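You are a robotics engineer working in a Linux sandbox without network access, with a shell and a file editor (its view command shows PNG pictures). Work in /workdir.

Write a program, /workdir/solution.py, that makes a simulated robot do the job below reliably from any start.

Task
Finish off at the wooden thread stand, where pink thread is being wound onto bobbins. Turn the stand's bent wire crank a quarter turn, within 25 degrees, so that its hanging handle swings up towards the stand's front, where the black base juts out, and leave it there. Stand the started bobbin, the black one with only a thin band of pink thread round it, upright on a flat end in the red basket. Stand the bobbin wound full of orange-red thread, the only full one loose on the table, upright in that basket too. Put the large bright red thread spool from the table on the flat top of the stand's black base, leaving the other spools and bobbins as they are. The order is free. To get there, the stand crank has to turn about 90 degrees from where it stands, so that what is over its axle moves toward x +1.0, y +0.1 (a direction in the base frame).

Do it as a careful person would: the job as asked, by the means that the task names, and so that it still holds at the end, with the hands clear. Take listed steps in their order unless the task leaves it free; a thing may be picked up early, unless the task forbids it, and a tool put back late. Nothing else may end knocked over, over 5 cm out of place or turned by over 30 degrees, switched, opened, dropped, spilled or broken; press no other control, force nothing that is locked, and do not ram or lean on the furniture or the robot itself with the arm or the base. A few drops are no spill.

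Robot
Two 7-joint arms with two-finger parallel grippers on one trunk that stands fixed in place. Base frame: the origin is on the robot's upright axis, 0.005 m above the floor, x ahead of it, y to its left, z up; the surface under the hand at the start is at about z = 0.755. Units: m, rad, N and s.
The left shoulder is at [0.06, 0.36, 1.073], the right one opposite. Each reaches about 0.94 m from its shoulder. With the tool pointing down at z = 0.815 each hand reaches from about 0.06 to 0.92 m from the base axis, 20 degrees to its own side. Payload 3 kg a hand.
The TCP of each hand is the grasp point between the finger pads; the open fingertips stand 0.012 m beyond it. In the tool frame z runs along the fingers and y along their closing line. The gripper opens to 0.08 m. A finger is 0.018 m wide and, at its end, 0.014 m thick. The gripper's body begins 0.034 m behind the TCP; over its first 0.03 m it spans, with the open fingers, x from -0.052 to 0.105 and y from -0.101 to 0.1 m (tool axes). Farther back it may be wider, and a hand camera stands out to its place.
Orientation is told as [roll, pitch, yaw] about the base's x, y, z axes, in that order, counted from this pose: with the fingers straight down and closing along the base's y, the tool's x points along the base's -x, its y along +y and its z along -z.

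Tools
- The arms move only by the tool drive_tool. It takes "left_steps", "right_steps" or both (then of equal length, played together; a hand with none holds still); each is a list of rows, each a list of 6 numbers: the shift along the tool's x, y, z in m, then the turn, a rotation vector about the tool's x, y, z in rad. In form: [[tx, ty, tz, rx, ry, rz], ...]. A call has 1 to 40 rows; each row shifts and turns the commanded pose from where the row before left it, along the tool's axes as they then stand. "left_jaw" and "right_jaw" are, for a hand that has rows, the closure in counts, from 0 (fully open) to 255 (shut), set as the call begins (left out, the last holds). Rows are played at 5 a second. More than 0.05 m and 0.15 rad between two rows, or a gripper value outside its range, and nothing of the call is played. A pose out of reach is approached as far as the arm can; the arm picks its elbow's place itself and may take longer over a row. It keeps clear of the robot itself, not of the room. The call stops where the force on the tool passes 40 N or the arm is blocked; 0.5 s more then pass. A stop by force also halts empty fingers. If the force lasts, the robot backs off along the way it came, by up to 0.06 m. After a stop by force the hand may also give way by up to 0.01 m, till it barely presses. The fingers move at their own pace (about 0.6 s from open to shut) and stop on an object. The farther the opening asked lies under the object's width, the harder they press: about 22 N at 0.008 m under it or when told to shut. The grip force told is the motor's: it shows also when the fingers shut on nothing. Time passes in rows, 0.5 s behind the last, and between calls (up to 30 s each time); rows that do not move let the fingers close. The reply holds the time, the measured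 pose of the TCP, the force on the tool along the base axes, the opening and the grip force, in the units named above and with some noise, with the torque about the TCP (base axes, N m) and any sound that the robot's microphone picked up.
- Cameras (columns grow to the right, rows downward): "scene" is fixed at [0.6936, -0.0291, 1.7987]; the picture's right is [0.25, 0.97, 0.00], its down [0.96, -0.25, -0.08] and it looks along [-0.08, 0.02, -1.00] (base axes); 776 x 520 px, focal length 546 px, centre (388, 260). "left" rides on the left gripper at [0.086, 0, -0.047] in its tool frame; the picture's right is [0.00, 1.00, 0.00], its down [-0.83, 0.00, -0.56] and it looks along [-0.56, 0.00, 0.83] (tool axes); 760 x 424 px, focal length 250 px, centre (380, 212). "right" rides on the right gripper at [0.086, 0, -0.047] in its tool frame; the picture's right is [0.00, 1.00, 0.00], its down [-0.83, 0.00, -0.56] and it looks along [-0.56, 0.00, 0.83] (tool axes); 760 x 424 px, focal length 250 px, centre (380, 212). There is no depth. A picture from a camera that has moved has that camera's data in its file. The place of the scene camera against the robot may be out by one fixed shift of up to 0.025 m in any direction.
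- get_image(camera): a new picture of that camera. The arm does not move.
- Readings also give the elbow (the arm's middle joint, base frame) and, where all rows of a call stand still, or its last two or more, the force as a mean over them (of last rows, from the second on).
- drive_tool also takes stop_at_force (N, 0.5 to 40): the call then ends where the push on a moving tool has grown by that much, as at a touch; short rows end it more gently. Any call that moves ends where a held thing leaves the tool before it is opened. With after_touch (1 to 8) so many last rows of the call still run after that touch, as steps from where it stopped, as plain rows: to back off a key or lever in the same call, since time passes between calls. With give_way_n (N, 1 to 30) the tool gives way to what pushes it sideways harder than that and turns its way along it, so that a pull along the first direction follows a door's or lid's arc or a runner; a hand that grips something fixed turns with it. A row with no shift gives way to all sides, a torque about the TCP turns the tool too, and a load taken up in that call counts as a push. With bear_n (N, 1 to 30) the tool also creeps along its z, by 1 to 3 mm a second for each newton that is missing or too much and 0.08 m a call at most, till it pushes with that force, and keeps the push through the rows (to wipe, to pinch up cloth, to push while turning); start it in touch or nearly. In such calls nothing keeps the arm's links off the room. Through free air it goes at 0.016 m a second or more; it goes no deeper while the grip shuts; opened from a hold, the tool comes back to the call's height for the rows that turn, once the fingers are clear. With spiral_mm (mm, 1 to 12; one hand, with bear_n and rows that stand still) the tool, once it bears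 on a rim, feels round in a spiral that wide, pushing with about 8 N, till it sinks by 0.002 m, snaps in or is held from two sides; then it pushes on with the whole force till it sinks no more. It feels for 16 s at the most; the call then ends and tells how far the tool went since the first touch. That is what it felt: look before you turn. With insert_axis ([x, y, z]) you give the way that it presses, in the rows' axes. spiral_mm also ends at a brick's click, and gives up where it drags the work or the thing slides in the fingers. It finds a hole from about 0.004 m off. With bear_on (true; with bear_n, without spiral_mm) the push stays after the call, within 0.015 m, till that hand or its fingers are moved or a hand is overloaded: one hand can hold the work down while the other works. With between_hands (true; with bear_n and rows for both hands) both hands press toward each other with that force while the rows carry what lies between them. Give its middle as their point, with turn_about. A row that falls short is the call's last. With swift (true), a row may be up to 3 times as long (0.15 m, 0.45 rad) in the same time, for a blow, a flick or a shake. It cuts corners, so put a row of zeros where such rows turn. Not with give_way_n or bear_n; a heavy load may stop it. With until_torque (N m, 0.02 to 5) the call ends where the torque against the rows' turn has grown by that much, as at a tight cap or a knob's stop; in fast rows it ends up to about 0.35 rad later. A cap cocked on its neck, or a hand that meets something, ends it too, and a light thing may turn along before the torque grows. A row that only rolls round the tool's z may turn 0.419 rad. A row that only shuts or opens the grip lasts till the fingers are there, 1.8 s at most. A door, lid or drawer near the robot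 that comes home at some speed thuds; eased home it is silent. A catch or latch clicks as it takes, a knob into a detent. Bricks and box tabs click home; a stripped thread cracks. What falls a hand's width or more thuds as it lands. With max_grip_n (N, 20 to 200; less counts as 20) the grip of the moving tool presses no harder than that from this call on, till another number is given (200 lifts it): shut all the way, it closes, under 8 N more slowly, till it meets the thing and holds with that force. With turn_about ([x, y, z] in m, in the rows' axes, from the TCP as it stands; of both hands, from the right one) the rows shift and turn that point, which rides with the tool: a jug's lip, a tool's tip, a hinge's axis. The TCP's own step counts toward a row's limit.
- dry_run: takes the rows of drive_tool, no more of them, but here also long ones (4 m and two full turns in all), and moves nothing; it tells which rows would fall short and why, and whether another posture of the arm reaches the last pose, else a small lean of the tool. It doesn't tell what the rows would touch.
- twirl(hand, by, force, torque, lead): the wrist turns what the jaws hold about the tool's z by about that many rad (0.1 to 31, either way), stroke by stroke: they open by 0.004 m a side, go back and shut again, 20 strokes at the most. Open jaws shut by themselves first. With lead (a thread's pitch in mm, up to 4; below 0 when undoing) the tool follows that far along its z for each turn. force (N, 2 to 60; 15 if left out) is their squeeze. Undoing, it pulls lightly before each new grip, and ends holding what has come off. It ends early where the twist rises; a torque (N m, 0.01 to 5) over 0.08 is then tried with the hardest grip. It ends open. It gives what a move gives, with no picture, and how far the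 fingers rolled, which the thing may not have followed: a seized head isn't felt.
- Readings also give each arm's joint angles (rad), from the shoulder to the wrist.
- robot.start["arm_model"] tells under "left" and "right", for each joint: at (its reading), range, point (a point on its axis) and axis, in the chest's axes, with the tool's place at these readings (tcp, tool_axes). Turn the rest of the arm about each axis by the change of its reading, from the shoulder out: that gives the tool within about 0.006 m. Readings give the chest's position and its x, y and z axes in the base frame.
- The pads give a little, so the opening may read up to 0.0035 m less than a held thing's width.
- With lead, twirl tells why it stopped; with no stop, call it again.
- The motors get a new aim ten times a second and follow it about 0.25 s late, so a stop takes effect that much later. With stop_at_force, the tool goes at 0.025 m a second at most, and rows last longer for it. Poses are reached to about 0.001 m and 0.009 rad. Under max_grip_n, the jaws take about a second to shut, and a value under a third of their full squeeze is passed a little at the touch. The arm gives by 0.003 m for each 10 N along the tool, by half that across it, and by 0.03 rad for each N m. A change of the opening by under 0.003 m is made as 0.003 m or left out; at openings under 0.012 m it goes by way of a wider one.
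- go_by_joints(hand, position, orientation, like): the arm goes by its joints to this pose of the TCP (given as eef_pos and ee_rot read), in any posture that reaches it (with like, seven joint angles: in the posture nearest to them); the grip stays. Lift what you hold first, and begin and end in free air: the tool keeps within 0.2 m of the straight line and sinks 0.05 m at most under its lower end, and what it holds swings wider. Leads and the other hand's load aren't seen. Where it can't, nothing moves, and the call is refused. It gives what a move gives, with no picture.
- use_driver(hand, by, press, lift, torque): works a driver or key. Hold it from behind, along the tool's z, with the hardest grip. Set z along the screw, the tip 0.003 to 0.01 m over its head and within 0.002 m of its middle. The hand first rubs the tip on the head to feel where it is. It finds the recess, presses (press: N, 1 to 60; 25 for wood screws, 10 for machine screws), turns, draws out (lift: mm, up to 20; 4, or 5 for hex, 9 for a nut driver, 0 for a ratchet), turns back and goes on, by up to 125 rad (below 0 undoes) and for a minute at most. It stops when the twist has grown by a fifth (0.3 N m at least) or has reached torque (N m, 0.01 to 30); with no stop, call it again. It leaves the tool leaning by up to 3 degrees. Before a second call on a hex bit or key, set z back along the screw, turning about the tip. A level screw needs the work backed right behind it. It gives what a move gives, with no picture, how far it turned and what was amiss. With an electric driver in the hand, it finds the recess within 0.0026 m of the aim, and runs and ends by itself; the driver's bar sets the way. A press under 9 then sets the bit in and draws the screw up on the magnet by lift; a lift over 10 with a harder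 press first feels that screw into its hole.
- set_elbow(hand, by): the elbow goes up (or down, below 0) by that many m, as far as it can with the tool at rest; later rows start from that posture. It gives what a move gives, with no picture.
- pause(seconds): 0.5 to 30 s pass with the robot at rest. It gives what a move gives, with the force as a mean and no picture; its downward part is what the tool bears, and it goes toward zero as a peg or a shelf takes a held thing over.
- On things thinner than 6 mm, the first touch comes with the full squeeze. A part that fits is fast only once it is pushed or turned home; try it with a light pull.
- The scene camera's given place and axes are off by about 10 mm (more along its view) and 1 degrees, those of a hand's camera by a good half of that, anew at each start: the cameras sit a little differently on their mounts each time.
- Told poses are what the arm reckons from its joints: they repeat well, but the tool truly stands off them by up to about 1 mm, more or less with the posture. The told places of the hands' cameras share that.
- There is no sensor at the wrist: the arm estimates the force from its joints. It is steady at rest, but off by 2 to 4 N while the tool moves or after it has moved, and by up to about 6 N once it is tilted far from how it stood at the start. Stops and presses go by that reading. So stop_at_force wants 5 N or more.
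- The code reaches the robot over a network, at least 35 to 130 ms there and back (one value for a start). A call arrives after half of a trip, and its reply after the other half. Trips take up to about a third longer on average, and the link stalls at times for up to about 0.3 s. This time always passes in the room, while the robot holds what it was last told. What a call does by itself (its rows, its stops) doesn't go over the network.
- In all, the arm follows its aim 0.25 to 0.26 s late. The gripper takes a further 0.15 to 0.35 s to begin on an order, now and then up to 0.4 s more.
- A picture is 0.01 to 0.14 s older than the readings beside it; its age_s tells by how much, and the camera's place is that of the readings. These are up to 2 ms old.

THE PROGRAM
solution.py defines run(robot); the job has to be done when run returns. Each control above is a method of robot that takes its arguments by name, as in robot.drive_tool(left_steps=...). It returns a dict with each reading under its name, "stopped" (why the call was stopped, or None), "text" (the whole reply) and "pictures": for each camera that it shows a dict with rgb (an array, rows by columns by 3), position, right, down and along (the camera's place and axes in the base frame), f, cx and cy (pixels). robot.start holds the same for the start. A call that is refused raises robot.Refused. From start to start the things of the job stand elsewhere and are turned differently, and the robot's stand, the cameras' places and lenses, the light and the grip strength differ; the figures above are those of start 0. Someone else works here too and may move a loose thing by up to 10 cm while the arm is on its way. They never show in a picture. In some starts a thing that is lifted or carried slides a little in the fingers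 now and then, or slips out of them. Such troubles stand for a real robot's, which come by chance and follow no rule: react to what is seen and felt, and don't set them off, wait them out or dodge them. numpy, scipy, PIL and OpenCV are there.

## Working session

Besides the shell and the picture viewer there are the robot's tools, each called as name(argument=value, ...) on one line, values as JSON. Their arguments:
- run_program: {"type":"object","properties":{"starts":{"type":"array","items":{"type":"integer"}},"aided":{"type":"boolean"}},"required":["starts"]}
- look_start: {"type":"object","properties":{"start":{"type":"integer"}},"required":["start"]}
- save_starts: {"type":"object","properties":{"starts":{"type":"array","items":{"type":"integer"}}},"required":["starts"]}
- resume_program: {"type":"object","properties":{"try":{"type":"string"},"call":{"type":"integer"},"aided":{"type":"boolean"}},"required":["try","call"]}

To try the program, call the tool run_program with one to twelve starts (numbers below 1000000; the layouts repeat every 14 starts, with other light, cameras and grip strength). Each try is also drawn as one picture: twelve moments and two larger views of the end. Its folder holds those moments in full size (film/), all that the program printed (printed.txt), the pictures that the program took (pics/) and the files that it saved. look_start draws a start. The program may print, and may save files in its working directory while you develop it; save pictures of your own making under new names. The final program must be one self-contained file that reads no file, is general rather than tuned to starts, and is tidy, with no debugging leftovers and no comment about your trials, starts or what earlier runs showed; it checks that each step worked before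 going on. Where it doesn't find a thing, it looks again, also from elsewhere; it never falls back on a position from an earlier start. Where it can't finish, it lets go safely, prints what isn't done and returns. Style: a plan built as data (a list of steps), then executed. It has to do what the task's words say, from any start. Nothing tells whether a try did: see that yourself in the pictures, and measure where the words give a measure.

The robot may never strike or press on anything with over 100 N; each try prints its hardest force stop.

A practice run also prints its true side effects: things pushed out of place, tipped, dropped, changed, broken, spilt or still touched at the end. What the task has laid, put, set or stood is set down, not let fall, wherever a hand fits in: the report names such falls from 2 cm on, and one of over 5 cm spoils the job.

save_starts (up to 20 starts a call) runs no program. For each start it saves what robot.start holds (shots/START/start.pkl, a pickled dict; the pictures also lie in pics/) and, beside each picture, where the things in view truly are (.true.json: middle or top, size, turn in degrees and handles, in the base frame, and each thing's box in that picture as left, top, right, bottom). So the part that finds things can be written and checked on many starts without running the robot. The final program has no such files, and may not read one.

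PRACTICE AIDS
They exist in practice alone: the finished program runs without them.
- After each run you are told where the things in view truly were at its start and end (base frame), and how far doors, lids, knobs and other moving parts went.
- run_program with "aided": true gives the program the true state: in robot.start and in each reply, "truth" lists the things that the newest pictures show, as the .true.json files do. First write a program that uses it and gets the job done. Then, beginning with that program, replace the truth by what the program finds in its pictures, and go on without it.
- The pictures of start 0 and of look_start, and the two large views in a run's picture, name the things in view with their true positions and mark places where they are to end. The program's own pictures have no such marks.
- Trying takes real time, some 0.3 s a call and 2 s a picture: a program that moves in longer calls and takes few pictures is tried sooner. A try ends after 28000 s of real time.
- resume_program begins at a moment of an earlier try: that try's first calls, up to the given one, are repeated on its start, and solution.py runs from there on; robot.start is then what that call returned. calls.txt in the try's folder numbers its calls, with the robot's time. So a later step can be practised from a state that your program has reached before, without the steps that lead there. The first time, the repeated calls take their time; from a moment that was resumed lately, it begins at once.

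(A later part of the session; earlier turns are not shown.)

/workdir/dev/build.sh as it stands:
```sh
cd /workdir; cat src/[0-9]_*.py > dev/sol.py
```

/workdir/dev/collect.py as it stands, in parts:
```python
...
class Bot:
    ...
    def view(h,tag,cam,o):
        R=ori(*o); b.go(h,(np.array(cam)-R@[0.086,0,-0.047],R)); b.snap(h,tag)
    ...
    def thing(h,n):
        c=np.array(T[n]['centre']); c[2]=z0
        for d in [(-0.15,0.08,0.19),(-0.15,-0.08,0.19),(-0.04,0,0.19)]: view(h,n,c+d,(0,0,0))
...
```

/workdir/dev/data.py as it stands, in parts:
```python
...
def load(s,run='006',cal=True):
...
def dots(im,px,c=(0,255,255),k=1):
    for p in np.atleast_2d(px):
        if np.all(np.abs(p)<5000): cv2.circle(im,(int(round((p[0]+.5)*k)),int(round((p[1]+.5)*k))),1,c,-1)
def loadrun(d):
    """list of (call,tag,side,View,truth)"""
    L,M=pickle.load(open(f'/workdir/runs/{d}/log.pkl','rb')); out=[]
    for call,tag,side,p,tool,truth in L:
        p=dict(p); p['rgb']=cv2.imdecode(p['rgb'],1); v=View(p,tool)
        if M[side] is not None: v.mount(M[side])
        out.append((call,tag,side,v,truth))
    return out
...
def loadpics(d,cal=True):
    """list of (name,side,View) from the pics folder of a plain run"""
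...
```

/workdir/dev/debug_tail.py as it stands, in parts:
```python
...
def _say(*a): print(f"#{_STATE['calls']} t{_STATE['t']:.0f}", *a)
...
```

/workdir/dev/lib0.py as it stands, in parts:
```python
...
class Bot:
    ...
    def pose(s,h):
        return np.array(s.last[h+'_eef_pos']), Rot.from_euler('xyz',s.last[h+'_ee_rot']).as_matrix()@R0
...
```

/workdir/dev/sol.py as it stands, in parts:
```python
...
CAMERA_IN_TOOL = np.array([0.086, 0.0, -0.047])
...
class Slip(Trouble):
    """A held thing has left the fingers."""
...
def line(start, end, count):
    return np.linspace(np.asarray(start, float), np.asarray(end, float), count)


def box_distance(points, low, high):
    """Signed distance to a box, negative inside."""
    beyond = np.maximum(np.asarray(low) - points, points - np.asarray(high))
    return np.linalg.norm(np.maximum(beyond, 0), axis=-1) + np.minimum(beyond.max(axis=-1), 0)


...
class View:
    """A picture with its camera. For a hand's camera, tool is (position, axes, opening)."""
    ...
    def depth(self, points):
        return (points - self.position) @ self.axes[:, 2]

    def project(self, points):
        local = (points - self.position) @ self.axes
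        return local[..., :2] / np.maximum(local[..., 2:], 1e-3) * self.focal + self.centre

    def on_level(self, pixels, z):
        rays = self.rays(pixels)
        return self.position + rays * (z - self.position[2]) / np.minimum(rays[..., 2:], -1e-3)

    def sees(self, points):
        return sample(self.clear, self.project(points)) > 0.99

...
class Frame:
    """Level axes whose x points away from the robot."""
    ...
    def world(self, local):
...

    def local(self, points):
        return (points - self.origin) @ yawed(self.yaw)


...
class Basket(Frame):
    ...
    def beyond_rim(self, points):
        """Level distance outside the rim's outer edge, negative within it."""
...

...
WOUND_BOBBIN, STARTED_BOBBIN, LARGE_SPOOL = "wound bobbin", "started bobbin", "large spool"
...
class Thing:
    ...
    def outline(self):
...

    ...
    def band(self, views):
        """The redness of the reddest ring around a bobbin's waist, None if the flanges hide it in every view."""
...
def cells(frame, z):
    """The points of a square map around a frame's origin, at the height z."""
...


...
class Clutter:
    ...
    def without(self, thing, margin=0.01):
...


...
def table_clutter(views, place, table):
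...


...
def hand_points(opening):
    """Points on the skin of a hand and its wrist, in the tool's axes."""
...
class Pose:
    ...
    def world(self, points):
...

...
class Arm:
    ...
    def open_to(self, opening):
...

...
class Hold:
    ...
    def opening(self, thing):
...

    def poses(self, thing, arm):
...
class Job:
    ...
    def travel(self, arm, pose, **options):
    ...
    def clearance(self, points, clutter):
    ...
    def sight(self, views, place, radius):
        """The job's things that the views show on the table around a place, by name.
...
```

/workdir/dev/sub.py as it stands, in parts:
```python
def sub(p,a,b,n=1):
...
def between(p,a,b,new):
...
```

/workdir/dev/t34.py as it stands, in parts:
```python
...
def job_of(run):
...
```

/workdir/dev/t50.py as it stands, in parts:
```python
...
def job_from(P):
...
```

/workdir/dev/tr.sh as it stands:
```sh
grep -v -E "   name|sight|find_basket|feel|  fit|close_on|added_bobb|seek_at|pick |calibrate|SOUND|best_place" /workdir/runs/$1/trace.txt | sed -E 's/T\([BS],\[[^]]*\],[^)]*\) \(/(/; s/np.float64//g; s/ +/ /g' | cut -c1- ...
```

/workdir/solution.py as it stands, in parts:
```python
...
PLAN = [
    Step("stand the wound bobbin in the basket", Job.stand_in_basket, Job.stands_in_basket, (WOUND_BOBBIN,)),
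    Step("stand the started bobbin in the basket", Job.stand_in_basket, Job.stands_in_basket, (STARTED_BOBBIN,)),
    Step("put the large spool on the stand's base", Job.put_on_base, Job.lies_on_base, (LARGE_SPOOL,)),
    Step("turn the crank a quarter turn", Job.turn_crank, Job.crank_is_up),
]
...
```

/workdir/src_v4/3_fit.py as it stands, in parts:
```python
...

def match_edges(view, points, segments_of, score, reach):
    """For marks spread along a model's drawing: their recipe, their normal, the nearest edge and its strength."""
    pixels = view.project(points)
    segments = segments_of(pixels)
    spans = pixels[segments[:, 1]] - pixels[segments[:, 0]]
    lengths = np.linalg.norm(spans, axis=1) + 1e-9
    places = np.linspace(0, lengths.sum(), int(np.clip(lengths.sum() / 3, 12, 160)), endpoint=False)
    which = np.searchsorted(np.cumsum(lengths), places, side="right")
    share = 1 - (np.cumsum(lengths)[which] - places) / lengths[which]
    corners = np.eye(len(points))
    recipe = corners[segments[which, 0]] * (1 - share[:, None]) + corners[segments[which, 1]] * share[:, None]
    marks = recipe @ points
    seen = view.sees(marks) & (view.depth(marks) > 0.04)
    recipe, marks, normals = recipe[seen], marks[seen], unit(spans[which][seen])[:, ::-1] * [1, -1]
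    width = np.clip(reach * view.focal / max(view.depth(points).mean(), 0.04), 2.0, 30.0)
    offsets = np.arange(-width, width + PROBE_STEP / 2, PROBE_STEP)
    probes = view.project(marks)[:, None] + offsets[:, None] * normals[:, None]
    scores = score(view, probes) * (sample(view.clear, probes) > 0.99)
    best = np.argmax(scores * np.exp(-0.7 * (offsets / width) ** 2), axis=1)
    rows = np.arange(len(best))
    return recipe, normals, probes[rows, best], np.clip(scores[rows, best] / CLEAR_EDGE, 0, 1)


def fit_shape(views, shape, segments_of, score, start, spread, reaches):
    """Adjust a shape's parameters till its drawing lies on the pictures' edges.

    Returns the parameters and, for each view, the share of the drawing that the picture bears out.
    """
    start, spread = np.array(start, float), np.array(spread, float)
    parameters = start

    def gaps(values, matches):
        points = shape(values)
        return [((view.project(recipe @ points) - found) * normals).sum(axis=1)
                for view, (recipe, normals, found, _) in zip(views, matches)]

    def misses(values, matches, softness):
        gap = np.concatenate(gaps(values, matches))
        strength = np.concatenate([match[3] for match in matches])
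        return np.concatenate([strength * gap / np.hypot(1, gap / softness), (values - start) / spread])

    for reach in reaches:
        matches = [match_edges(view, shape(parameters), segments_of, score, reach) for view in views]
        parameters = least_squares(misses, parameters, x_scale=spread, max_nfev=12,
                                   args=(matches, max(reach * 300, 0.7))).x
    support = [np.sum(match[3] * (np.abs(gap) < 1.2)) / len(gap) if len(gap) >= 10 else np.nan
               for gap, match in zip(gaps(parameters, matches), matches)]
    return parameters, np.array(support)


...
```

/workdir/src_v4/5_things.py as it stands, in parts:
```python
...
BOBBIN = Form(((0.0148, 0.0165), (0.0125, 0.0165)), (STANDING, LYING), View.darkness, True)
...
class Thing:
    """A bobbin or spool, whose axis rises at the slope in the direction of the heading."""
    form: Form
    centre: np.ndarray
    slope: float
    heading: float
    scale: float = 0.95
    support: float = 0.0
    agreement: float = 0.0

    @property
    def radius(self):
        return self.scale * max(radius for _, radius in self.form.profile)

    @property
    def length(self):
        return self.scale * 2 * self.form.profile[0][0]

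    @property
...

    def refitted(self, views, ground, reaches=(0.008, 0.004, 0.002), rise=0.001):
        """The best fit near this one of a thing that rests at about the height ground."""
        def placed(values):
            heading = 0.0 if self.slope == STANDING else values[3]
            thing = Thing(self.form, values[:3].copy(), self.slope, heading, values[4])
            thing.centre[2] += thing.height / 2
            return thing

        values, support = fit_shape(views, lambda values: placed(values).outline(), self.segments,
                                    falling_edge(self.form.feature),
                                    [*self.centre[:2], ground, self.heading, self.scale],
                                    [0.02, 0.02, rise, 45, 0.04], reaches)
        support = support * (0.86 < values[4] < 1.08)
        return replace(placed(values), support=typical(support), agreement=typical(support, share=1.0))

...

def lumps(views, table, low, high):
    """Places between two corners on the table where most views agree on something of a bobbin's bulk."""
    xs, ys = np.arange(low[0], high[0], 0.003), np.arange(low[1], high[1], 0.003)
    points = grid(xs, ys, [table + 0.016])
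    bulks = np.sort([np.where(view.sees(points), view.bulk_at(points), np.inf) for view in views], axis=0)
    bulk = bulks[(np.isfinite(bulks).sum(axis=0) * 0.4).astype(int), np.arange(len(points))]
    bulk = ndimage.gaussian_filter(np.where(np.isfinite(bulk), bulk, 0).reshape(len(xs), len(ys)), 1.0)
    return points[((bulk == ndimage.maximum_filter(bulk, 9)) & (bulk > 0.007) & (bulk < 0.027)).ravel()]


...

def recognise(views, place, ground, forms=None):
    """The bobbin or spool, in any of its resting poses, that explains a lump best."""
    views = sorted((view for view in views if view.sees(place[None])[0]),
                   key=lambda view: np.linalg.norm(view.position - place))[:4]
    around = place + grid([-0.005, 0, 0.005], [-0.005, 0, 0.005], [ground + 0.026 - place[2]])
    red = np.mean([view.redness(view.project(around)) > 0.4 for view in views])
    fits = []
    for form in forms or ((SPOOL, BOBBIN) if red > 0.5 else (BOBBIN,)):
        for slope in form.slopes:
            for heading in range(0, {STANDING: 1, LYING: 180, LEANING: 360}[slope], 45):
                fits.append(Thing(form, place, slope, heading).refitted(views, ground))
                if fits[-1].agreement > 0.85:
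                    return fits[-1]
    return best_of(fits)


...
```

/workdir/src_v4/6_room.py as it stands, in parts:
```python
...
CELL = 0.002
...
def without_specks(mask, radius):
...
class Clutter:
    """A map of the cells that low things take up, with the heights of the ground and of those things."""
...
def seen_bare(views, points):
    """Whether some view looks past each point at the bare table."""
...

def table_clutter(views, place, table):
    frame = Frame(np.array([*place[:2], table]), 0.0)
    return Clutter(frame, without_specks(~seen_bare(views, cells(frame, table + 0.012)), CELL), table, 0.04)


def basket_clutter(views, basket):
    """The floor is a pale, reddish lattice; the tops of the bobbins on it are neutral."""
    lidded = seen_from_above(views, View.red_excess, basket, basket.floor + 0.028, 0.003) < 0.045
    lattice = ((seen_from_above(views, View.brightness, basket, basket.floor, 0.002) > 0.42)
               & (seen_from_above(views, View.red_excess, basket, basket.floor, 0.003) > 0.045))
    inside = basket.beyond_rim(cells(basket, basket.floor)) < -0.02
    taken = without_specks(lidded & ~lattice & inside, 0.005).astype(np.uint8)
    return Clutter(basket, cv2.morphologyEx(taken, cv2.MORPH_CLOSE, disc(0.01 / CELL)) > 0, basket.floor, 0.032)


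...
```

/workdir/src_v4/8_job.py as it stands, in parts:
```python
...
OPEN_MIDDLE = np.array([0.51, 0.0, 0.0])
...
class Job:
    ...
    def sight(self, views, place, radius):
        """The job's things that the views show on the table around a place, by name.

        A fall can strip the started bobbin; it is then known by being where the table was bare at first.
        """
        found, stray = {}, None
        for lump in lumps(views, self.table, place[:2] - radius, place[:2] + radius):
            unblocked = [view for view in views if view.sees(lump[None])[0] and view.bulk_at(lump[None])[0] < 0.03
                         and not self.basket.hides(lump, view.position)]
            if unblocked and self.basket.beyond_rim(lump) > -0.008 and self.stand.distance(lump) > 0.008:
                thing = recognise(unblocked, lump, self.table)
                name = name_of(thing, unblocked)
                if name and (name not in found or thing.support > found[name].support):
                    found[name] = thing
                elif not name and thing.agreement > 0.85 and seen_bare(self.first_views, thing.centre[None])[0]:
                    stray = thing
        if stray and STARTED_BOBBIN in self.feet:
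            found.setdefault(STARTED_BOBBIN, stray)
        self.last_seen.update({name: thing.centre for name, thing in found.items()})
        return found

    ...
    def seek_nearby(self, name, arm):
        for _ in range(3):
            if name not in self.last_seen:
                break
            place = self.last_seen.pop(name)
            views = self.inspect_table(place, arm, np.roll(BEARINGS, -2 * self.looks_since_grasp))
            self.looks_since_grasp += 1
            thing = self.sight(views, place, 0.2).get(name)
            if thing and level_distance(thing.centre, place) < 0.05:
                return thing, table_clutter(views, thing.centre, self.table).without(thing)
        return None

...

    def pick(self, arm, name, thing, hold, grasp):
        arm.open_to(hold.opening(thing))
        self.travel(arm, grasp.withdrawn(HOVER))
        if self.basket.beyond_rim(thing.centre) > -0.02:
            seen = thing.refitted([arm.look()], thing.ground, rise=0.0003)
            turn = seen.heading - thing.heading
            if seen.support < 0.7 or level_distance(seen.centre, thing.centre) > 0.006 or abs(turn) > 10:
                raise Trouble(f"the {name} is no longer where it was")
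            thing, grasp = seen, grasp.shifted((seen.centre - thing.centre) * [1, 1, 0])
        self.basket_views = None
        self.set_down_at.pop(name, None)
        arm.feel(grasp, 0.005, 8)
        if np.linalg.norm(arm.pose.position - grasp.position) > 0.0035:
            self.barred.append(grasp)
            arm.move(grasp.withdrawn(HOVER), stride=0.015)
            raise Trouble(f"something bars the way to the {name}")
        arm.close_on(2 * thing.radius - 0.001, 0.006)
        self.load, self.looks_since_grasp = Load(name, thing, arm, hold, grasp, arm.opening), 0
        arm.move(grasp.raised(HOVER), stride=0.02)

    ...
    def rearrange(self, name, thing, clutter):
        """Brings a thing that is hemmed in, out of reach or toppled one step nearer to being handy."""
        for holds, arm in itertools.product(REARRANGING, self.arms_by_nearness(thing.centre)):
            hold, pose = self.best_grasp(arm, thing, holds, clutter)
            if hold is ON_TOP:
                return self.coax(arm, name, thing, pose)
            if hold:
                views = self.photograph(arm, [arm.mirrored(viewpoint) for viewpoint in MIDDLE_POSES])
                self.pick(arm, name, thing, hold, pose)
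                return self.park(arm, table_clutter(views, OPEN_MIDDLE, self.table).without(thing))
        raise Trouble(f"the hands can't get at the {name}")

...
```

View /tmp/b.png

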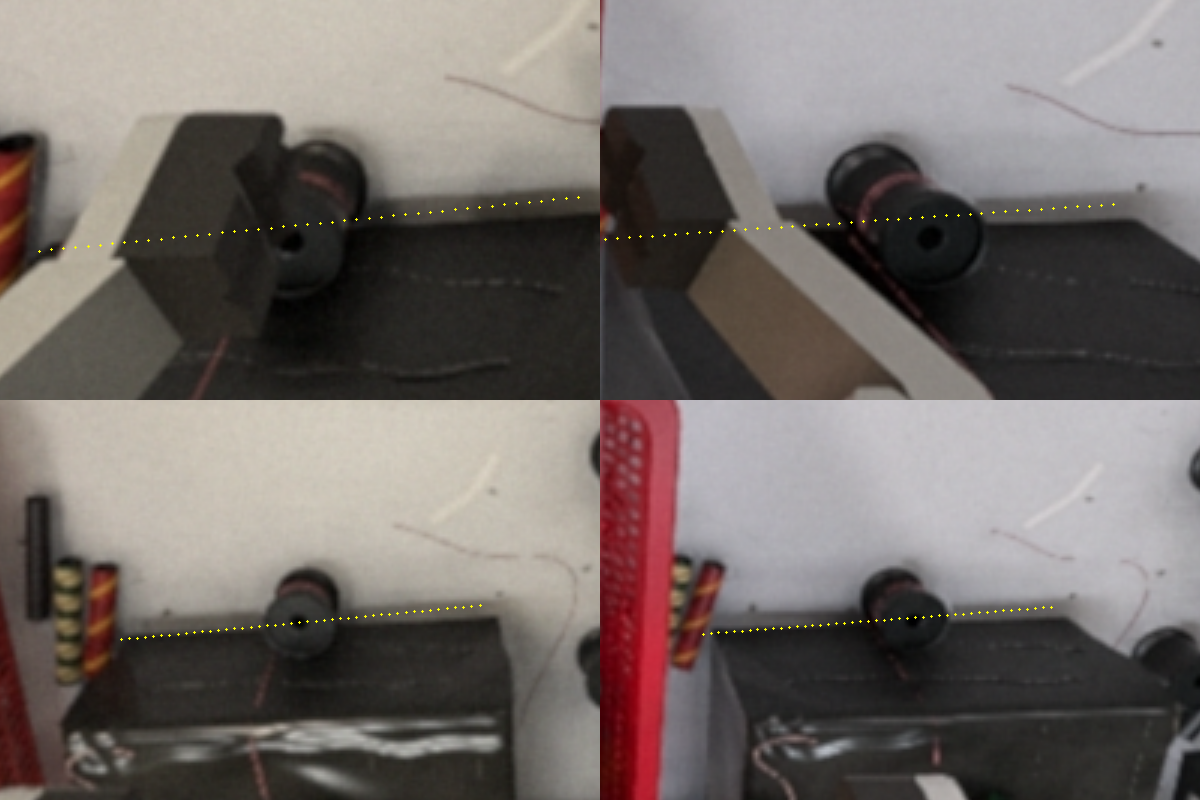

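```bash
cd /workdir/dev && cat sub.py && python - <<'E'
from sub import *
sub('3_fit.py','def match_edges(view, points, segments_of, score, reach):','def match_edges(view, points, segments_of, score, reach, shown):')
sub('3_fit.py','seen = view.sees(marks) & (view.depth(marks) > 0.04)','seen = shown(view, marks) & (view.depth(marks) > 0.04)')
sub('3_fit.py','def fit_shape(views, shape, segments_of, score, start, spread, reaches):','def fit_shape(views, shape, segments_of, score, start, spread, reaches, shown=View.sees):')
sub('3_fit.py','segments_of, score, reach) for view in views]','segments_of, score, reach, shown) for view in views]')
sub('5_things.py','''    """A bobbin or spool, whose axis rises at the slope in the direction of the heading."""
    form: Form
    centre: np.ndarray
    slope: float
    heading: float
''','''    """A bobbin or spool, whose axis rises at the slope in the direction of the heading.

    The backdrop is the stand, if the thing is on the table, where the black base may be behind it.
    """
    form: Form
    centre: np.ndarray
    slope: float
    heading: float
    backdrop: Stand = None
''')
sub('5_things.py','''    def refitted(self, views, ground,''','''    def shown(self, view, marks):
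        """Which marks on its outline the view can bear out: none that are black on black."""
        seen = view.sees(marks)
        if self.backdrop and self.form is BOBBIN:
            seen &= self.backdrop.beyond_base(view.on_level(view.project(marks), self.ground)) > 0
        return seen

    def refitted(self, views, ground,''')
sub('5_things.py','Thing(self.form, values[:3].copy(), self.slope, heading, values[4])','Thing(self.form, values[:3].copy(), self.slope, heading, self.backdrop, values[4])')
sub('5_things.py','[0.02, 0.02, rise, 45, 0.04], reaches)','[0.02, 0.02, rise, 45, 0.04], reaches, self.shown)')
sub('5_things.py','def lumps(views, table, low, high):','def lumps(views, table, stand, low, high):')
sub('5_things.py','''    bulk = ndimage.gaussian_filter(np.where(np.isfinite(bulk), bulk, 0).reshape(len(xs), len(ys)), 1.0)
''','''    bulk = np.minimum(np.where(np.isfinite(bulk), bulk, 0), stand.beyond_base(points))
    bulk = ndimage.gaussian_filter(bulk.reshape(len(xs), len(ys)), 1.0)
''')
sub('5_things.py','def recognise(views, place, ground, forms=None):','def recognise(views, place, ground, forms=None, backdrop=None):')
sub('5_things.py','Thing(form, place, slope, heading).refitted','Thing(form, place, slope, heading, backdrop).refitted')
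sub('8_job.py','lumps(views, self.table, place[:2]','lumps(views, self.table, self.stand, place[:2]')
sub('8_job.py','thing = recognise(unblocked, lump, self.table)','thing = recognise(unblocked, lump, self.table, backdrop=self.stand)')
E
ls ../src; grep -n "def distance" ../src/4*
```

```text
def sub(p,a,b,n=1):
    p='/workdir/src/'+p; s=open(p).read(); assert s.count(a)>=1,(p,a); open(p,'w').write(s.replace(a,b) if n==0 else s.replace(a,b,n))
def between(p,a,b,new):
    p='/workdir/src/'+p; s=open(p).read(); i=s.index(a); j=s.index(b,i); open(p,'w').write(s[:i]+new+s[j:])
1_base.py
2_view.py
3_fit.py
4_scene.py
5_things.py
6_room.py
7_arm.py
8_job.py
49:    def distance(self, points):
111:    def distance(self, points):
```

```bash
cd /workdir/dev && python - <<'E'
from sub import *
sub('4_scene.py','''    def distance(self, points):
        crank =''','''    def beyond_base(self, points):
        """Level distance outside the base, negative within it."""
        return box_distance(self.local(points)[..., :2], *np.array(self.SOLIDS[0])[:, :2])

    def distance(self, points):
        crank =''')
E
cat > t51.py <<'E'
from t50 import *
import sol
P=loadpics('030_start304'); j=job_from(P); V={n:v for n,_,v in P}; j.feet={STARTED_BOBBIN:0}
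def rng(a,b): return [v for n,_,v in P if a<=int(n[:3])<=b]
orig=sol.recognise
def rec(views,place,*a,**k):
    t=orig(views,place,*a,**k)
    if j.stand.beyond_base(place)<0.05: print('   lump',place,len(views),t.form is BOBBIN,t.centre,t.slope,round(t.scale,2),round(t.support,2),round(t.agreement,2),t.band(views))
    return t
sol.recognise=rec
for vs,pl,r in [(rng(3,42),[0.55,0],0.45),(rng(144,149),[0.64,-0.02],0.2),(rng(153,175),[0.55,0],0.45),(rng(187,208),[0.55,0],0.45)]:
    t0=time.time(); f=j.sight(vs,np.array(pl),r)
    print(len(vs),round(time.time()-t0,1),{k:(t.centre,t.slope,round(t.support,2),round(t.agreement,2)) for k,t in f.items()})
E
python t51.py
```

```text
   lump [0.823  0.159  0.7824] 9 True [0.8125 0.1579 0.7825] 0 0.97 0.4 0.34 -0.020553553
16 2.3 {'wound bobbin': (array([ 0.454 , -0.0238,  0.7805]), 90, np.float32(1.0), np.float32(0.98)), 'large spool': (array([0.4805, 0.1245, 0.7853]), 0, np.float32(1.0), np.float32(1.0)), 'started bobbin': (array([0.6258, 0.0704, 0.7802]), 90, np.float32(1.0), np.float32(1.0))}
   lump [ 0.752  -0.046   0.7824] 1 True [ 0.7472 -0.0458  0.7809] 0 0.89 0.59 0.59 -0.034017522
   lump [0.752  0.041  0.7824] 1 True [0.7568 0.0523 0.7802] 90 0.94 1.0 1.0 0.24265896
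2 0.2 {'started bobbin': (array([0.7568, 0.0523, 0.7802]), 90, np.float32(1.0), np.float32(1.0))}
   lump [0.754  0.048  0.7824] 5 True [0.7572 0.0526 0.7804] 90 0.93 1.0 0.99 0.16305797
   lump [0.841  0.159  0.7824] 3 True [0.8326 0.1569 0.7819] 0 0.95 0.44 0.35 -0.01435576
10 3.4 {'large spool': (array([0.4805, 0.1245, 0.785 ]), 0, np.float32(1.0), np.float32(1.0)), 'started bobbin': (array([0.7572, 0.0526, 0.7804]), 90, np.float64(1.0), np.float64(0.99))}
   lump [0.754  0.051  0.7824] 5 True [0.7567 0.0528 0.78  ] 90 0.92 1.0 0.99 0.18030551
   lump [0.793  0.15   0.7824] 5 True [0.7864 0.1419 0.7812] 90 0.99 0.62 0.51 -0.0004159316
   lump [0.847  0.159  0.7824] 3 True [0.8537 0.1542 0.7818] 0 0.94 0.43 0.39 -0.03174846
10 3.1 {'large spool': (array([0.4805, 0.1244, 0.7853]), 0, np.float32(1.0), np.float32(1.0)), 'started bobbin': (array([0.7567, 0.0528, 0.78  ]), 90, np.float64(1.0), np.float64(0.99))}
```

```bash
cd /workdir/dev && cat >> t51.py <<'E'
print([n for n,_,_ in P][-24:])
vs=[v for n,_,v in P][-15:-5]
f=j.sight(vs,np.array([0.55,0]),0.45); print(f[STARTED_BOBBIN].centre)
t=j.sight(rng(153,175),np.array([0.55,0]),0.45)[STARTED_BOBBIN]
ims=[]
for n in ['144_left','149_right','158_left','171_right']:
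    v=V[n]; k=5; im=cv2.resize(bgr(v),None,fx=k,fy=k); im=(255*(im/255)**0.6).astype(np.uint8)
    dots(im,v.project(t.outline()),k=k)
    c=(v.project(t.centre)*k).astype(int)
    im=cv2.copyMakeBorder(im,300,300,300,300,0); ims.append(im[c[1]+100:c[1]+500,c[0]+100:c[0]+500])
cv2.imwrite('/tmp/b.png',np.hstack(ims))
E
python t51.py | tail -9
```

```text
   lump [0.847  0.159  0.7824] 3 True [0.8537 0.1542 0.7818] 0 0.94 0.43 0.39 -0.03174846
10 3.0 {'large spool': (array([0.4805, 0.1244, 0.7853]), 0, np.float32(1.0), np.float32(1.0)), 'started bobbin': (array([0.7567, 0.0528, 0.78  ]), 90, np.float64(1.0), np.float64(0.99))}
['446_left', '450_right', '452_right', '454_right', '456_right', '458_right', '460_right', '462_right', '464_right', '469_left', '471_left', '473_left', '475_left', '477_left', '481_right', '483_right', '485_right', '487_right', '489_right', '494_left', '496_left', '500_right', '502_right', '504_right']
   lump [0.754  0.051  0.7824] 5 True [0.7537 0.0528 0.7803] 90 0.93 1.0 1.0 0.16050367
   lump [0.79   0.15   0.7824] 5 True [0.7858 0.1429 0.7809] 90 0.98 0.58 0.43 -0.008942715
   lump [0.841  0.159  0.7824] 3 True [0.8415 0.1534 0.782 ] 0 0.95 0.46 0.34 -0.024713451
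[0.7537 0.0528 0.7803]
   lump [0.754  0.048  0.7824] 5 True [0.7572 0.0526 0.7804] 90 0.93 1.0 0.99 0.16305797
   lump [0.841  0.159  0.7824] 3 True [0.8326 0.1569 0.7819] 0 0.95 0.44 0.35 -0.01435576
```

View /tmp/b.png

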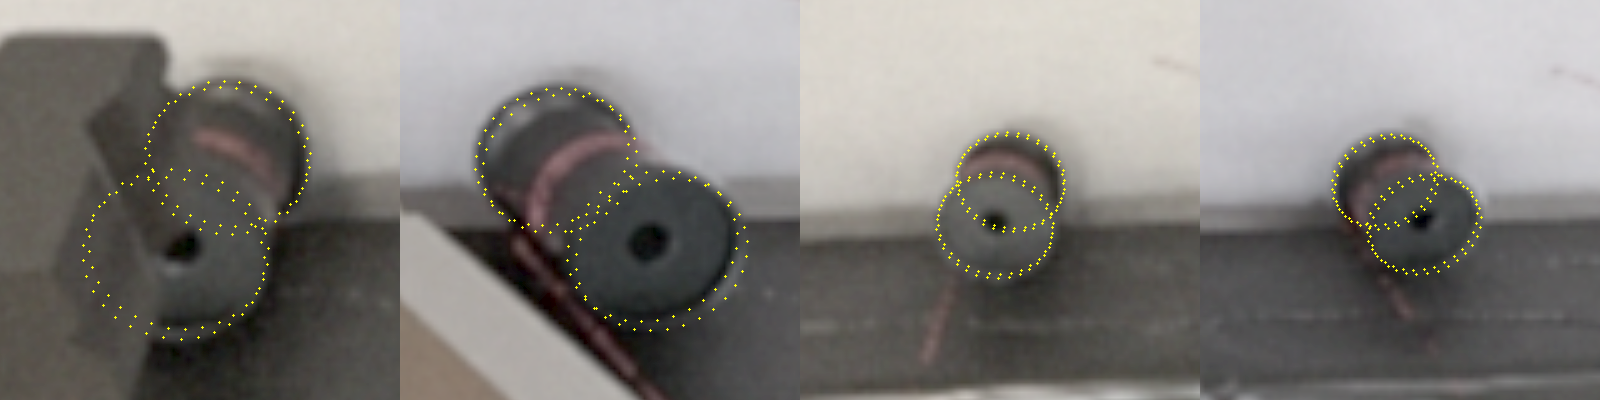

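```bash
cd /workdir && cat dev/dbg.sh; sh dev/dbg.sh; cat >> solution.py <<'E'

PLAN[:] = PLAN[1:2]
E
tail -30 solution.py
```

```text
sh /workdir/dev/build.sh; cat /workdir/dev/sol.py /workdir/dev/debug_tail.py > /workdir/solution.py; cd /workdir && python -c "import solution"; rm -rf /workdir/__pycache__
        def g(**k):
            r = f(**k); _STATE['calls'] += 1; _STATE['t'] = r.get('time', _STATE['t'])
            if n == 'get_image': _STATE['picture'] = r['pictures'][k['camera']]; _STATE['truth'] = r.get('truth')
            if n in ('drive_tool', 'go_by_joints', 'set_elbow'):
                for side in ('left', 'right'):
                    if f'{side}_steps' in k or k.get('hand') == side:
                        _JOINTS.append((_STATE['calls'], _STATE['tag'], side, r[f'{side}_eef_pos'], np.degrees(r[f'{side}_ee_rot']).round(1).tolist(), r[f'{side}_joint angles'], r[f'{side}_elbow'], r[f'{side}_width'], r[f'{side}_force'], k.get(f'{side}_steps')))
            if _STATE['calls'] > 700: raise RuntimeError('too long')
            if r.get('stopped') and 'as much as was asked' not in r['stopped']: _say('STOPPED', r['stopped'])
            if n == 'dry_run' and 'short' in r['text']: _say('dry', r['text'][:150])
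            if 'sound' in str(r.get('text')) or 'hear' in str(r.get('text')): _say('SOUND', [l for l in r['text'].split('\n') if 'sound' in l or 'hear' in l])
            return r
        return g
_run = run; _Job_init = Job.__init__
def _init(self, robot): _Job_init(self, robot); _STATE['job'] = self
Job.__init__ = _init
def run(robot):
    import io, sys
    out = sys.stdout; sys.stdout = open('trace.txt', 'w')
    try: _run(_Spy(robot))
    except Exception: traceback.print_exc(file=sys.stdout)
    finally:
        _say('end'); sys.stdout.close(); sys.stdout = out
        print(''.join(l for l in open('trace.txt') if not l.startswith('#'))[:700])
        pickle.dump(_JOINTS, open('joints.pkl', 'wb'))
        del _LOG[230:]
        for e in _LOG: e[3]['rgb'] = cv2.imencode('.jpg', e[3]['rgb'], [cv2.IMWRITE_JPEG_QUALITY, 97, cv2.IMWRITE_JPEG_SAMPLING_FACTOR, 0x111111])[1]
        pickle.dump((_LOG, {a.side: a.mount_error for a in _STATE['job'].arms}), open('log.pkl', 'wb'))

PLAN[:] = PLAN[1:2]
```

resume_program(try="030_start304", call=116)

```text
start 304: the program ran to its end; ended at 469 s after 152 calls; force stops 0; side effects: none; picture: runs/031_start304/film.png
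truly, at the start (base frame, m): stand crank middle [0.903, -0.013, 0.966], turned to 0.0 degrees (shut 0.0, open 360.0); started bobbin middle [0.625, 0.07, 0.78], turned 102.0 degrees; red basket top [0.779, -0.194, 0.769], turned -90.0 degrees; wound bobbin middle [0.453, -0.025, 0.78], turned 150.0 degrees; large thread spool middle [0.48, 0.124, 0.785], turned -85.0 degrees; thread stand base top [0.822, 0.054, 0.844], turned -85.0 degrees; right lid clip middle [0.61, 0.377, 0.86], turned to 0.0 degrees (shut 0.0, open 95.0); front lid clip middle [0.51, 0.435, 0.86], turned to 0.0 degrees (shut 0.0, open 95.0); clip lid middle [0.605, 0.443, 0.869], turned -85.0 degrees; empty bobbin middle [0.642, 0.238, 0.78], turned -47.0 degrees; empty bobbin middle [0.663, 0.266, 0.78], turned -72.0 degrees; empty bobbin middle [0.651, 0.299, 0.78], turned -35.0 degrees; empty bobbin middle [0.677, 0.232, 0.78], turned -46.0 degrees; empty bobbin middle [0.686, 0.199, 0.78], turned -25.0 degrees; treble hook middle [0.555, 0.402, 0.781], turned -169.0 degrees; filament tape roll middle [0.634, -0.488, 0.825], turned 123.0 degrees
truly, at the end (base frame, m): stand crank middle [0.903, -0.013, 0.966], turned to 0.0 degrees (shut 0.0, open 360.0); started bobbin middle [0.715, -0.181, 0.784], turned 96.0 degrees; red basket top [0.779, -0.194, 0.769], turned -90.0 degrees; wound bobbin middle [0.734, -0.215, 0.784], turned -170.0 degrees; large thread spool middle [0.48, 0.124, 0.785], turned -85.0 degrees; thread stand base top [0.822, 0.054, 0.844], turned -85.0 degrees; front lid clip middle [0.51, 0.435, 0.86], turned to 0.0 degrees (shut 0.0, open 95.0); left lid clip middle [0.599, 0.509, 0.86], turned to 0.0 degrees (shut 0.0, open 95.0); clip lid middle [0.605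, 0.443, 0.869], turned -85.0 degrees; right lid clip middle [0.61, 0.377, 0.86], turned to 0.0 degrees (shut 0.0, open 95.0); back lid clip middle [0.7, 0.451, 0.86], turned to 0.0 degrees (shut 0.0, open 95.0); clear box middle [0.605, 0.443, 0.819], turned -85.0 degrees; squat reel box lid middle [0.771, 0.571, 0.893], turned to -0.0 degrees (shut 0.0, open 120.0); yellow lure middle [0.791, 0.423, 0.911], turned -127.0 degrees; treble hook middle [0.555, 0.402, 0.781], turned -169.0 degrees; medium silver lure middle [0.6, 0.445, 0.778], turned -70.0 degrees
truly, parts that move: stand crank turns from 0 (shut) to 360 (open) degrees: 0 at the start, 0 to 0 on the way, 0 at the end; right lid clip turns from 0 (shut) to 95 (open) degrees: 0 at the start, 0 to 0 on the way, 0 at the end; front lid clip turns from 0 (shut) to 95 (open) degrees: 0 at the start, 0 to 0 on the way, 0 at the end; tall reel box lid turns from 0 (shut) to 120 (open) degrees: -0 at the start, -0 to -0 on the way, -0 at the end; supply spool turns from 0 (shut) to 360 (open) degrees: 0 at the start, 0 to 1.1 on the way, 1.1 at the end; left lid clip turns from 0 (shut) to 95 (open) degrees: 0 at the start, 0 to 0 on the way, 0 at the end; squat reel box lid turns from 0 (shut) to 120 (open) degrees: -0 at the start, -0 to -0 on the way, -0 at the end; back lid clip turns from 0 (shut) to 95 (open) degrees: 0 at the start, 0 to 0 on the way, 0 at the end
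```

```bash
cd /workdir && sh dev/tr.sh 031_start304 | cut -c1-220 | head -70
```

```text
#36 t228 find_stand [8] Basket([ 0.7791 -0.1929 0.7657],0.1,0.951) -> Stand([0.9009 0.0594 0.9804],4.7,sw13.2) 
#50 t258 locate started bobbin right -> (T(B,[0.7564 0.0526 0.7802],90/0,s0.917,sup1.00/1.00),.) 
#50 t258 best_grasp right (FOR_BASKET) -> (None,None) 
#51 t261 best_grasp left (UPRIGHTING,LAYING) -> (None,None) 
#51 t261 best_grasp right (UPRIGHTING,LAYING) -> (None,None) 
#51 t261 best_grasp left (TILTED,BY_FINGERTIPS,BY_THE_ENDS) -> (None,None) 
#51 t261 best_grasp right (TILTED,BY_FINGERTIPS,BY_THE_ENDS) -> (None,None) 
#53 t265 best_grasp left (ON_TOP) -> (ON_TOP,P([0.7564 0.0526 0.8057],[ -8. 16. -180.])) 
#59 t282 coax left started bobbin T(B,[0.7564 0.0526 0.7802],90/0,s0.917,sup1.00/1.00) P([0.7564 0.0526 0.8057],[ -8. 16. -180.]) -> None 
#76 t313 locate started bobbin right -> (T(B,[0.7477 0.0542 0.7802],90/0,s0.921,sup1.00/1.00),.) 
#76 t313 best_grasp right (FOR_BASKET) -> (None,None) 
#77 t317 best_grasp left (UPRIGHTING,LAYING) -> (None,None) 
#77 t317 best_grasp right (UPRIGHTING,LAYING) -> (None,None) 
#77 t317 best_grasp left (TILTED,BY_FINGERTIPS,BY_THE_ENDS) -> (None,None) 
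#77 t317 best_grasp right (TILTED,BY_FINGERTIPS,BY_THE_ENDS) -> (None,None) 
#79 t320 best_grasp left (ON_TOP) -> (ON_TOP,P([0.7477 0.0542 0.8059],[ 0. 16. -180.])) 
#85 t337 coax left started bobbin T(B,[0.7477 0.0542 0.7802],90/0,s0.921,sup1.00/1.00) P([0.7477 0.0542 0.8059],[ 0. 16. -180.]) -> None 
#102 t368 locate started bobbin right -> (T(B,[0.7471 0.0476 0.7801],90/0,s0.914,sup1.00/1.00),.) 
#102 t368 best_grasp right (FOR_BASKET) -> (None,None) 
#103 t371 best_grasp left (UPRIGHTING,LAYING) -> (None,None) 
#103 t371 best_grasp right (UPRIGHTING,LAYING) -> (None,None) 
#103 t371 best_grasp left (TILTED,BY_FINGERTIPS,BY_THE_ENDS) -> (None,None) 
#103 t371 best_grasp right (TILTED,BY_FINGERTIPS,BY_THE_ENDS) -> (None,None) 
#105 t374 best_grasp left (ON_TOP) -> (ON_TOP,P([0.7471 0.0476 0.8057],[ 0. 16. -180.])) 
#111 t390 coax left started bobbin T(B,[0.7471 0.0476 0.7801],90/0,s0.914,sup1.00/1.00) P([0.7471 0.0476 0.8057],[ 0. 16. -180.]) -> None 
#128 t422 locate started bobbin right -> (T(B,[0.7256 0.0415 0.7804],90/0,s0.930,sup1.00/1.00),.) 
#129 t422 best_grasp right (FOR_BASKET) -> (FOR_BASKET,P([0.7256 0.0415 0.7891],[ 0. 14. 180.])) 
#144 t458 set_down right P([ 0.7144 -0.1811 0.792 ],[ 0. 14. -34.8]) -> [ 0.7147 -0.1813 0.7844] 
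#152 t469 end
```

```bash
cd /workdir/dev && cat > t52.py <<'E'
from t34 import *
run='031_start304'; R=loadrun(run); j,tr=job_of(run); j.first_views=[e[3] for e in R[:16]]
class A:
    def __init__(s,o): s.outward=o
    unwound=Arm.unwound; usable_yaws=Arm.usable_yaws
for call in (50,76):
    vs=[e[3] for e in R if e[0]<=call][-2:]
    t=j.sight(vs,np.array([0.75,0.05]),0.2)[STARTED_BOBBIN]
    c=table_clutter(vs,t.centre,j.table).without(t)
    c2=replace(c,taken=c.taken&(j.stand.beyond_base(cells(c.frame,0))>0.012))
    for tt in (t,replace(t,slope=0,heading=95.),replace(t,slope=0,heading=5.),replace(t,slope=0,heading=50.,centre=t.centre-[0.006,0,0])):
      for cl in (c,c2):
        out=[]
        for hn in ('FOR_BASKET','TILTED','BY_FINGERTIPS','BY_THE_ENDS','ON_TOP'):
            hold=globals()[hn]; skin=hand_points(hold.opening(tt))
            r=[(round(1000*j.clearance(p.world(skin),cl).min(),1),tuple(map(int,p.attitude))) for o in (1,-1) for p in hold.poses(tt,A(o))]
            if r: out.append((hn,float(max(r)[0]),max(r)[1]))
        print(call,tt.slope,tt.heading,out)
E
python t52.py
```

```text
50 90 0.0 [('FOR_BASKET', -1.1, (0, 14, 180)), ('TILTED', -1.0, (24, 30, 195)), ('BY_FINGERTIPS', -1.0, (24, 30, 195)), ('ON_TOP', 1.9, (-8, 16, 180))]
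50 90 0.0 [('FOR_BASKET', -1.1, (0, 14, 180)), ('TILTED', 0.6, (-8, 14, 180)), ('BY_FINGERTIPS', 1.2, (-8, 14, 180)), ('ON_TOP', 1.9, (-8, 16, 180))]
50 0 95.0 [('TILTED', -24.4, (24, 30, -85)), ('BY_FINGERTIPS', -21.2, (24, 30, -85)), ('BY_THE_ENDS', -1.0, (16, 14, 185)), ('ON_TOP', 2.5, (0, 16, 185))]
50 0 95.0 [('TILTED', -24.4, (24, 30, -85)), ('BY_FINGERTIPS', -21.2, (24, 30, -85)), ('BY_THE_ENDS', 2.7, (0, 14, 185)), ('ON_TOP', 2.5, (0, 16, 185))]
50 0 5.0 [('TILTED', -1.0, (8, 14, 185)), ('BY_FINGERTIPS', -1.0, (16, 14, 185)), ('BY_THE_ENDS', -19.1, (8, 0, -85)), ('ON_TOP', 2.5, (0, 16, 185))]
50 0 5.0 [('TILTED', 2.5, (0, 14, 185)), ('BY_FINGERTIPS', 2.7, (0, 14, 185)), ('BY_THE_ENDS', -19.1, (8, 0, -85)), ('ON_TOP', 2.5, (0, 16, 185))]
50 0 50.0 [('TILTED', -9.6, (24, 45, -130)), ('BY_FINGERTIPS', -8.0, (24, 45, -130)), ('BY_THE_ENDS', -7.1, (-24, 45, 140)), ('ON_TOP', 8.4, (0, 16, 185))]
50 0 50.0 [('TILTED', -9.6, (24, 45, -130)), ('BY_FINGERTIPS', -8.0, (24, 45, -130)), ('BY_THE_ENDS', -7.1, (-24, 45, 140)), ('ON_TOP', 8.4, (0, 16, 185))]
76 90 0.0 [('FOR_BASKET', -1.0, (0, 14, 195)), ('TILTED', -1.0, (24, 45, 195)), ('BY_FINGERTIPS', -1.0, (24, 45, 195)), ('ON_TOP', 6.3, (-8, 8, 180))]
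76 90 0.0 [('FOR_BASKET', 0.1, (0, 14, 180)), ('TILTED', 3.8, (-8, 45, 180)), ('BY_FINGERTIPS', 3.9, (16, 45, 195)), ('ON_TOP', 9.4, (-8, 16, 180))]
76 0 95.0 [('TILTED', -15.8, (24, 14, -85)), ('BY_FINGERTIPS', -12.6, (24, 14, -85)), ('BY_THE_ENDS', 0.5, (0, 0, 185)), ('ON_TOP', 7.0, (0, 8, 185))]
76 0 95.0 [('TILTED', -15.8, (24, 14, -85)), ('BY_FINGERTIPS', -12.6, (24, 14, -85)), ('BY_THE_ENDS', 3.1, (0, 45, 185)), ('ON_TOP', 10.2, (0, 16, 185))]
76 0 5.0 [('TILTED', -0.6, (0, 14, 185)), ('BY_FINGERTIPS', -0.6, (0, 14, 185)), ('BY_THE_ENDS', -11.2, (16, 14, -85)), ('ON_TOP', 7.0, (0, 8, 185))]
76 0 5.0 [('TILTED', 4.1, (0, 45, 185)), ('BY_FINGERTIPS', 3.2, (8, 45, 185)), ('BY_THE_ENDS', -11.2, (16, 14, -85)), ('ON_TOP', 10.2, (0, 16, 185))]
76 0 50.0 [('TILTED', -3.8, (16, 45, -130)), ('BY_FINGERTIPS', -1.0, (24, 45, -130)), ('BY_THE_ENDS', -1.0, (24, -20, -40)), ('ON_TOP', 10.6, (0, 0, 185))]
76 0 50.0 [('TILTED', -3.8, (16, 45, -130)), ('BY_FINGERTIPS', 0.6, (24, 45, -130)), ('BY_THE_ENDS', 1.5, (-24, 45, 140)), ('ON_TOP', 11.1, (0, 8, 185))]
```

```bash
cd /workdir/dev && python - <<'E'
from sub import *
between('6_room.py','def table_clutter(','def basket_clutter(','''def table_clutter(views, place, table, stand):
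    """The strip along the black base never looks bare, but it is too narrow to hide anything."""
    frame = Frame(np.array([*place[:2], table]), 0.0)
    points = cells(frame, table + 0.012)
    taken = ~seen_bare(views, points) & (stand.beyond_base(points) > 0.012)
    return Clutter(frame, without_specks(taken, CELL), table, 0.04)


''')
sub('8_job.py','table_clutter(views, thing.centre, self.table)','table_clutter(views, thing.centre, self.table, self.stand)')
sub('8_job.py','table_clutter(views, OPEN_MIDDLE, self.table)','table_clutter(views, OPEN_MIDDLE, self.table, self.stand)')
sub('8_job.py','''    def pick(self, arm, name, thing, hold, grasp):''','''    def in_plain_sight(self, thing, arm):
        sight_line = line(thing.centre, arm.pose.world(CAMERA_IN_TOOL), 40)[4:]
        return (self.basket.beyond_rim(thing.centre) > -0.02
                and all(solid.distance(sight_line).min() > 0.012 for solid in (self.basket, self.stand)))

    def pick(self, arm, name, thing, hold, grasp):''')
sub('8_job.py','''        if self.basket.beyond_rim(thing.centre) > -0.02:
            seen = thing''','''        if self.in_plain_sight(thing, arm):
            seen = thing''')
E
ls -t | head -70 | tr '\n' ' '; grep -n "start\|def " debug_tail.py | head -30
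```

```text
sol.py t52.py t51.py t50.py solution_v4.py b.txt a.txt t34.py sol_before_mem.py t48.py t47.py t46.py data.py t45.py o.png t44.py t43.py t42.py t41.py clean_v1.py inhand.pkl t40.py exp_path.py exp_thread.py t39.py t38.py t37.py t36.py t35.py t16.py debug_tail.py t33.py t32.py o1.png t31.py t30.py o2.png t21.py t20.py tr.sh exp_corner.py t19.py exp_drop.py t18.py t17.py sub.py t15.py t14.py t13.py t12.py t11.py t10.py emu.py elbow.py t9.py kin.py t8.py t7.py j.py t6.py t5.py m1.png NOTES.md dbg.sh t4.py t3.py t_stand.py t_things.py t2.py mounts.pkl 7:def _short(x):
20:def _say(*a): print(f"#{_STATE['calls']} t{_STATE['t']:.0f}", *a)
21:def _trace(owner, name, after=None):
24:    def g(*a, **k):
39:def _quiet(owner, name, when):
41:    def g(self, views, *a, **k):
50:def name_of(thing, views):
55:def _logged_look(self):
59:    def __init__(self, robot): self._r = robot
60:    def __getattr__(self, n):
62:        if n in ('start', 'Refused'): return f
63:        def g(**k):
77:def _init(self, robot): _Job_init(self, robot); _STATE['job'] = self
79:def run(robot):
86:        print(''.join(l for l in open('trace.txt') if not l.startswith('#'))[:700])
```

```bash
cd /workdir/dev && cat exp_corner.py; echo -----; cat exp_drop.py
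```

```text
# ---- experiment: drop each thing once at a random place
def _make_drop(seed, spec):
    rng = np.random.default_rng(seed); todo = dict(spec); _set_down = Job.set_down
    def set_down(self, arm, pose):
        name = self.load.name
        where = todo.get(name)
        final = (self.basket.beyond_rim(pose.position) < 0) if name != LARGE_SPOOL else self.stand.local(pose.position)[0] > -0.13
        if where and final:
            todo.pop(name)
            if where == 'basket': p = self.basket.world([rng.uniform(-0.112, -0.095), rng.choice([-1, 1]) * rng.uniform(0.06, 0.08), 0])
            elif where == 'base': p = self.stand.world([rng.uniform(-0.1, -0.085), rng.uniform(-0.045, -0.03), 0])
            else: p = np.array([rng.uniform(0.45, 0.6), rng.uniform(-0.1, 0.1), 0])
            p[2] = self.table + TRAVEL_HEIGHT
            att = (rng.uniform(-15, 15), rng.uniform(40, 60), pose.attitude[2] + rng.uniform(-30, 30)) if name != LARGE_SPOOL else pose.attitude
            self.travel(arm, Pose(p, att), leeway=0.05); _say('INJECT', name, where, p, att)
            arm.open_to(0.06); arm.last_way = np.zeros(3); raise Slip('injected')
        return _set_down(self, arm, pose)
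    Job.set_down = set_down
_make_drop(int(_time.time()), {WOUND_BOBBIN: 'basket', STARTED_BOBBIN: 'basket', LARGE_SPOOL: 'table'})
del PLAN[2:]
-----

# ---- experiment: drop each thing once at a random place
def _make_drop(seed, spec):
    rng = np.random.default_rng(seed); todo = dict(spec); _set_down = Job.set_down
    def set_down(self, arm, pose):
        name = self.load.name
        where = todo.get(name)
        final = (self.basket.beyond_rim(pose.position) < 0) if name != LARGE_SPOOL else self.stand.local(pose.position)[0] > -0.13
        if where and final:
            todo.pop(name)
            if where == 'basket': p = self.basket.world([rng.uniform(-0.105, -0.055), rng.uniform(-0.07, 0.07), 0])
            elif where == 'base': p = self.stand.world([rng.uniform(-0.1, -0.085), rng.uniform(-0.045, -0.03), 0])
            else: p = np.array([rng.uniform(0.45, 0.6), rng.uniform(-0.1, 0.1), 0])
            p[2] = self.table + TRAVEL_HEIGHT
            att = (rng.uniform(-15, 15), rng.uniform(40, 60), pose.attitude[2] + rng.uniform(-30, 30)) if name != LARGE_SPOOL else pose.attitude
            self.travel(arm, Pose(p, att), leeway=0.05); _say('INJECT', name, where, p, att)
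            arm.open_to(0.06); arm.last_way = np.zeros(3); raise Slip('injected')
        return _set_down(self, arm, pose)
    Job.set_down = set_down
_make_drop(int(_time.time()), {WOUND_BOBBIN: 'basket', STARTED_BOBBIN: 'basket', LARGE_SPOOL: 'base'})
```

```bash
cd /workdir && cat > dev/exp_foot.py <<'E'

# ---- experiment: let each thing go once in front of the base
def _make_drop(seed, names):
    rng = np.random.default_rng(seed); todo = set(names); _set_down = Job.set_down
    def set_down(self, arm, pose):
        name = self.load.name
        final = (self.basket.beyond_rim(pose.position) < 0) if name != LARGE_SPOOL else self.stand.local(pose.position)[0] > -0.13
        if name in todo and final:
            todo.discard(name)
            p = self.stand.world([rng.uniform(-0.165, -0.152) - 0.015 * (name == LARGE_SPOOL), rng.uniform(-0.04, 0.06), 0])
            p[2] = self.table + 0.075
            att = (rng.uniform(-8, 8), rng.uniform(-40, -25), rng.uniform(-10, 10))
            self.travel(arm, Pose(p, att), leeway=0.05); _say('INJECT', name, p, att)
            arm.open_to(0.06); arm.last_way = np.zeros(3); raise Slip('injected')
        return _set_down(self, arm, pose)
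    Job.set_down = set_down
_make_drop(int(_time.time() * 1000) % 100000, [WOUND_BOBBIN, STARTED_BOBBIN, LARGE_SPOOL])
del PLAN[3:]
E
sh dev/dbg.sh; cat dev/exp_foot.py >> solution.py; awk 'length>120' dev/sol.py
```

```text
(no output)
```

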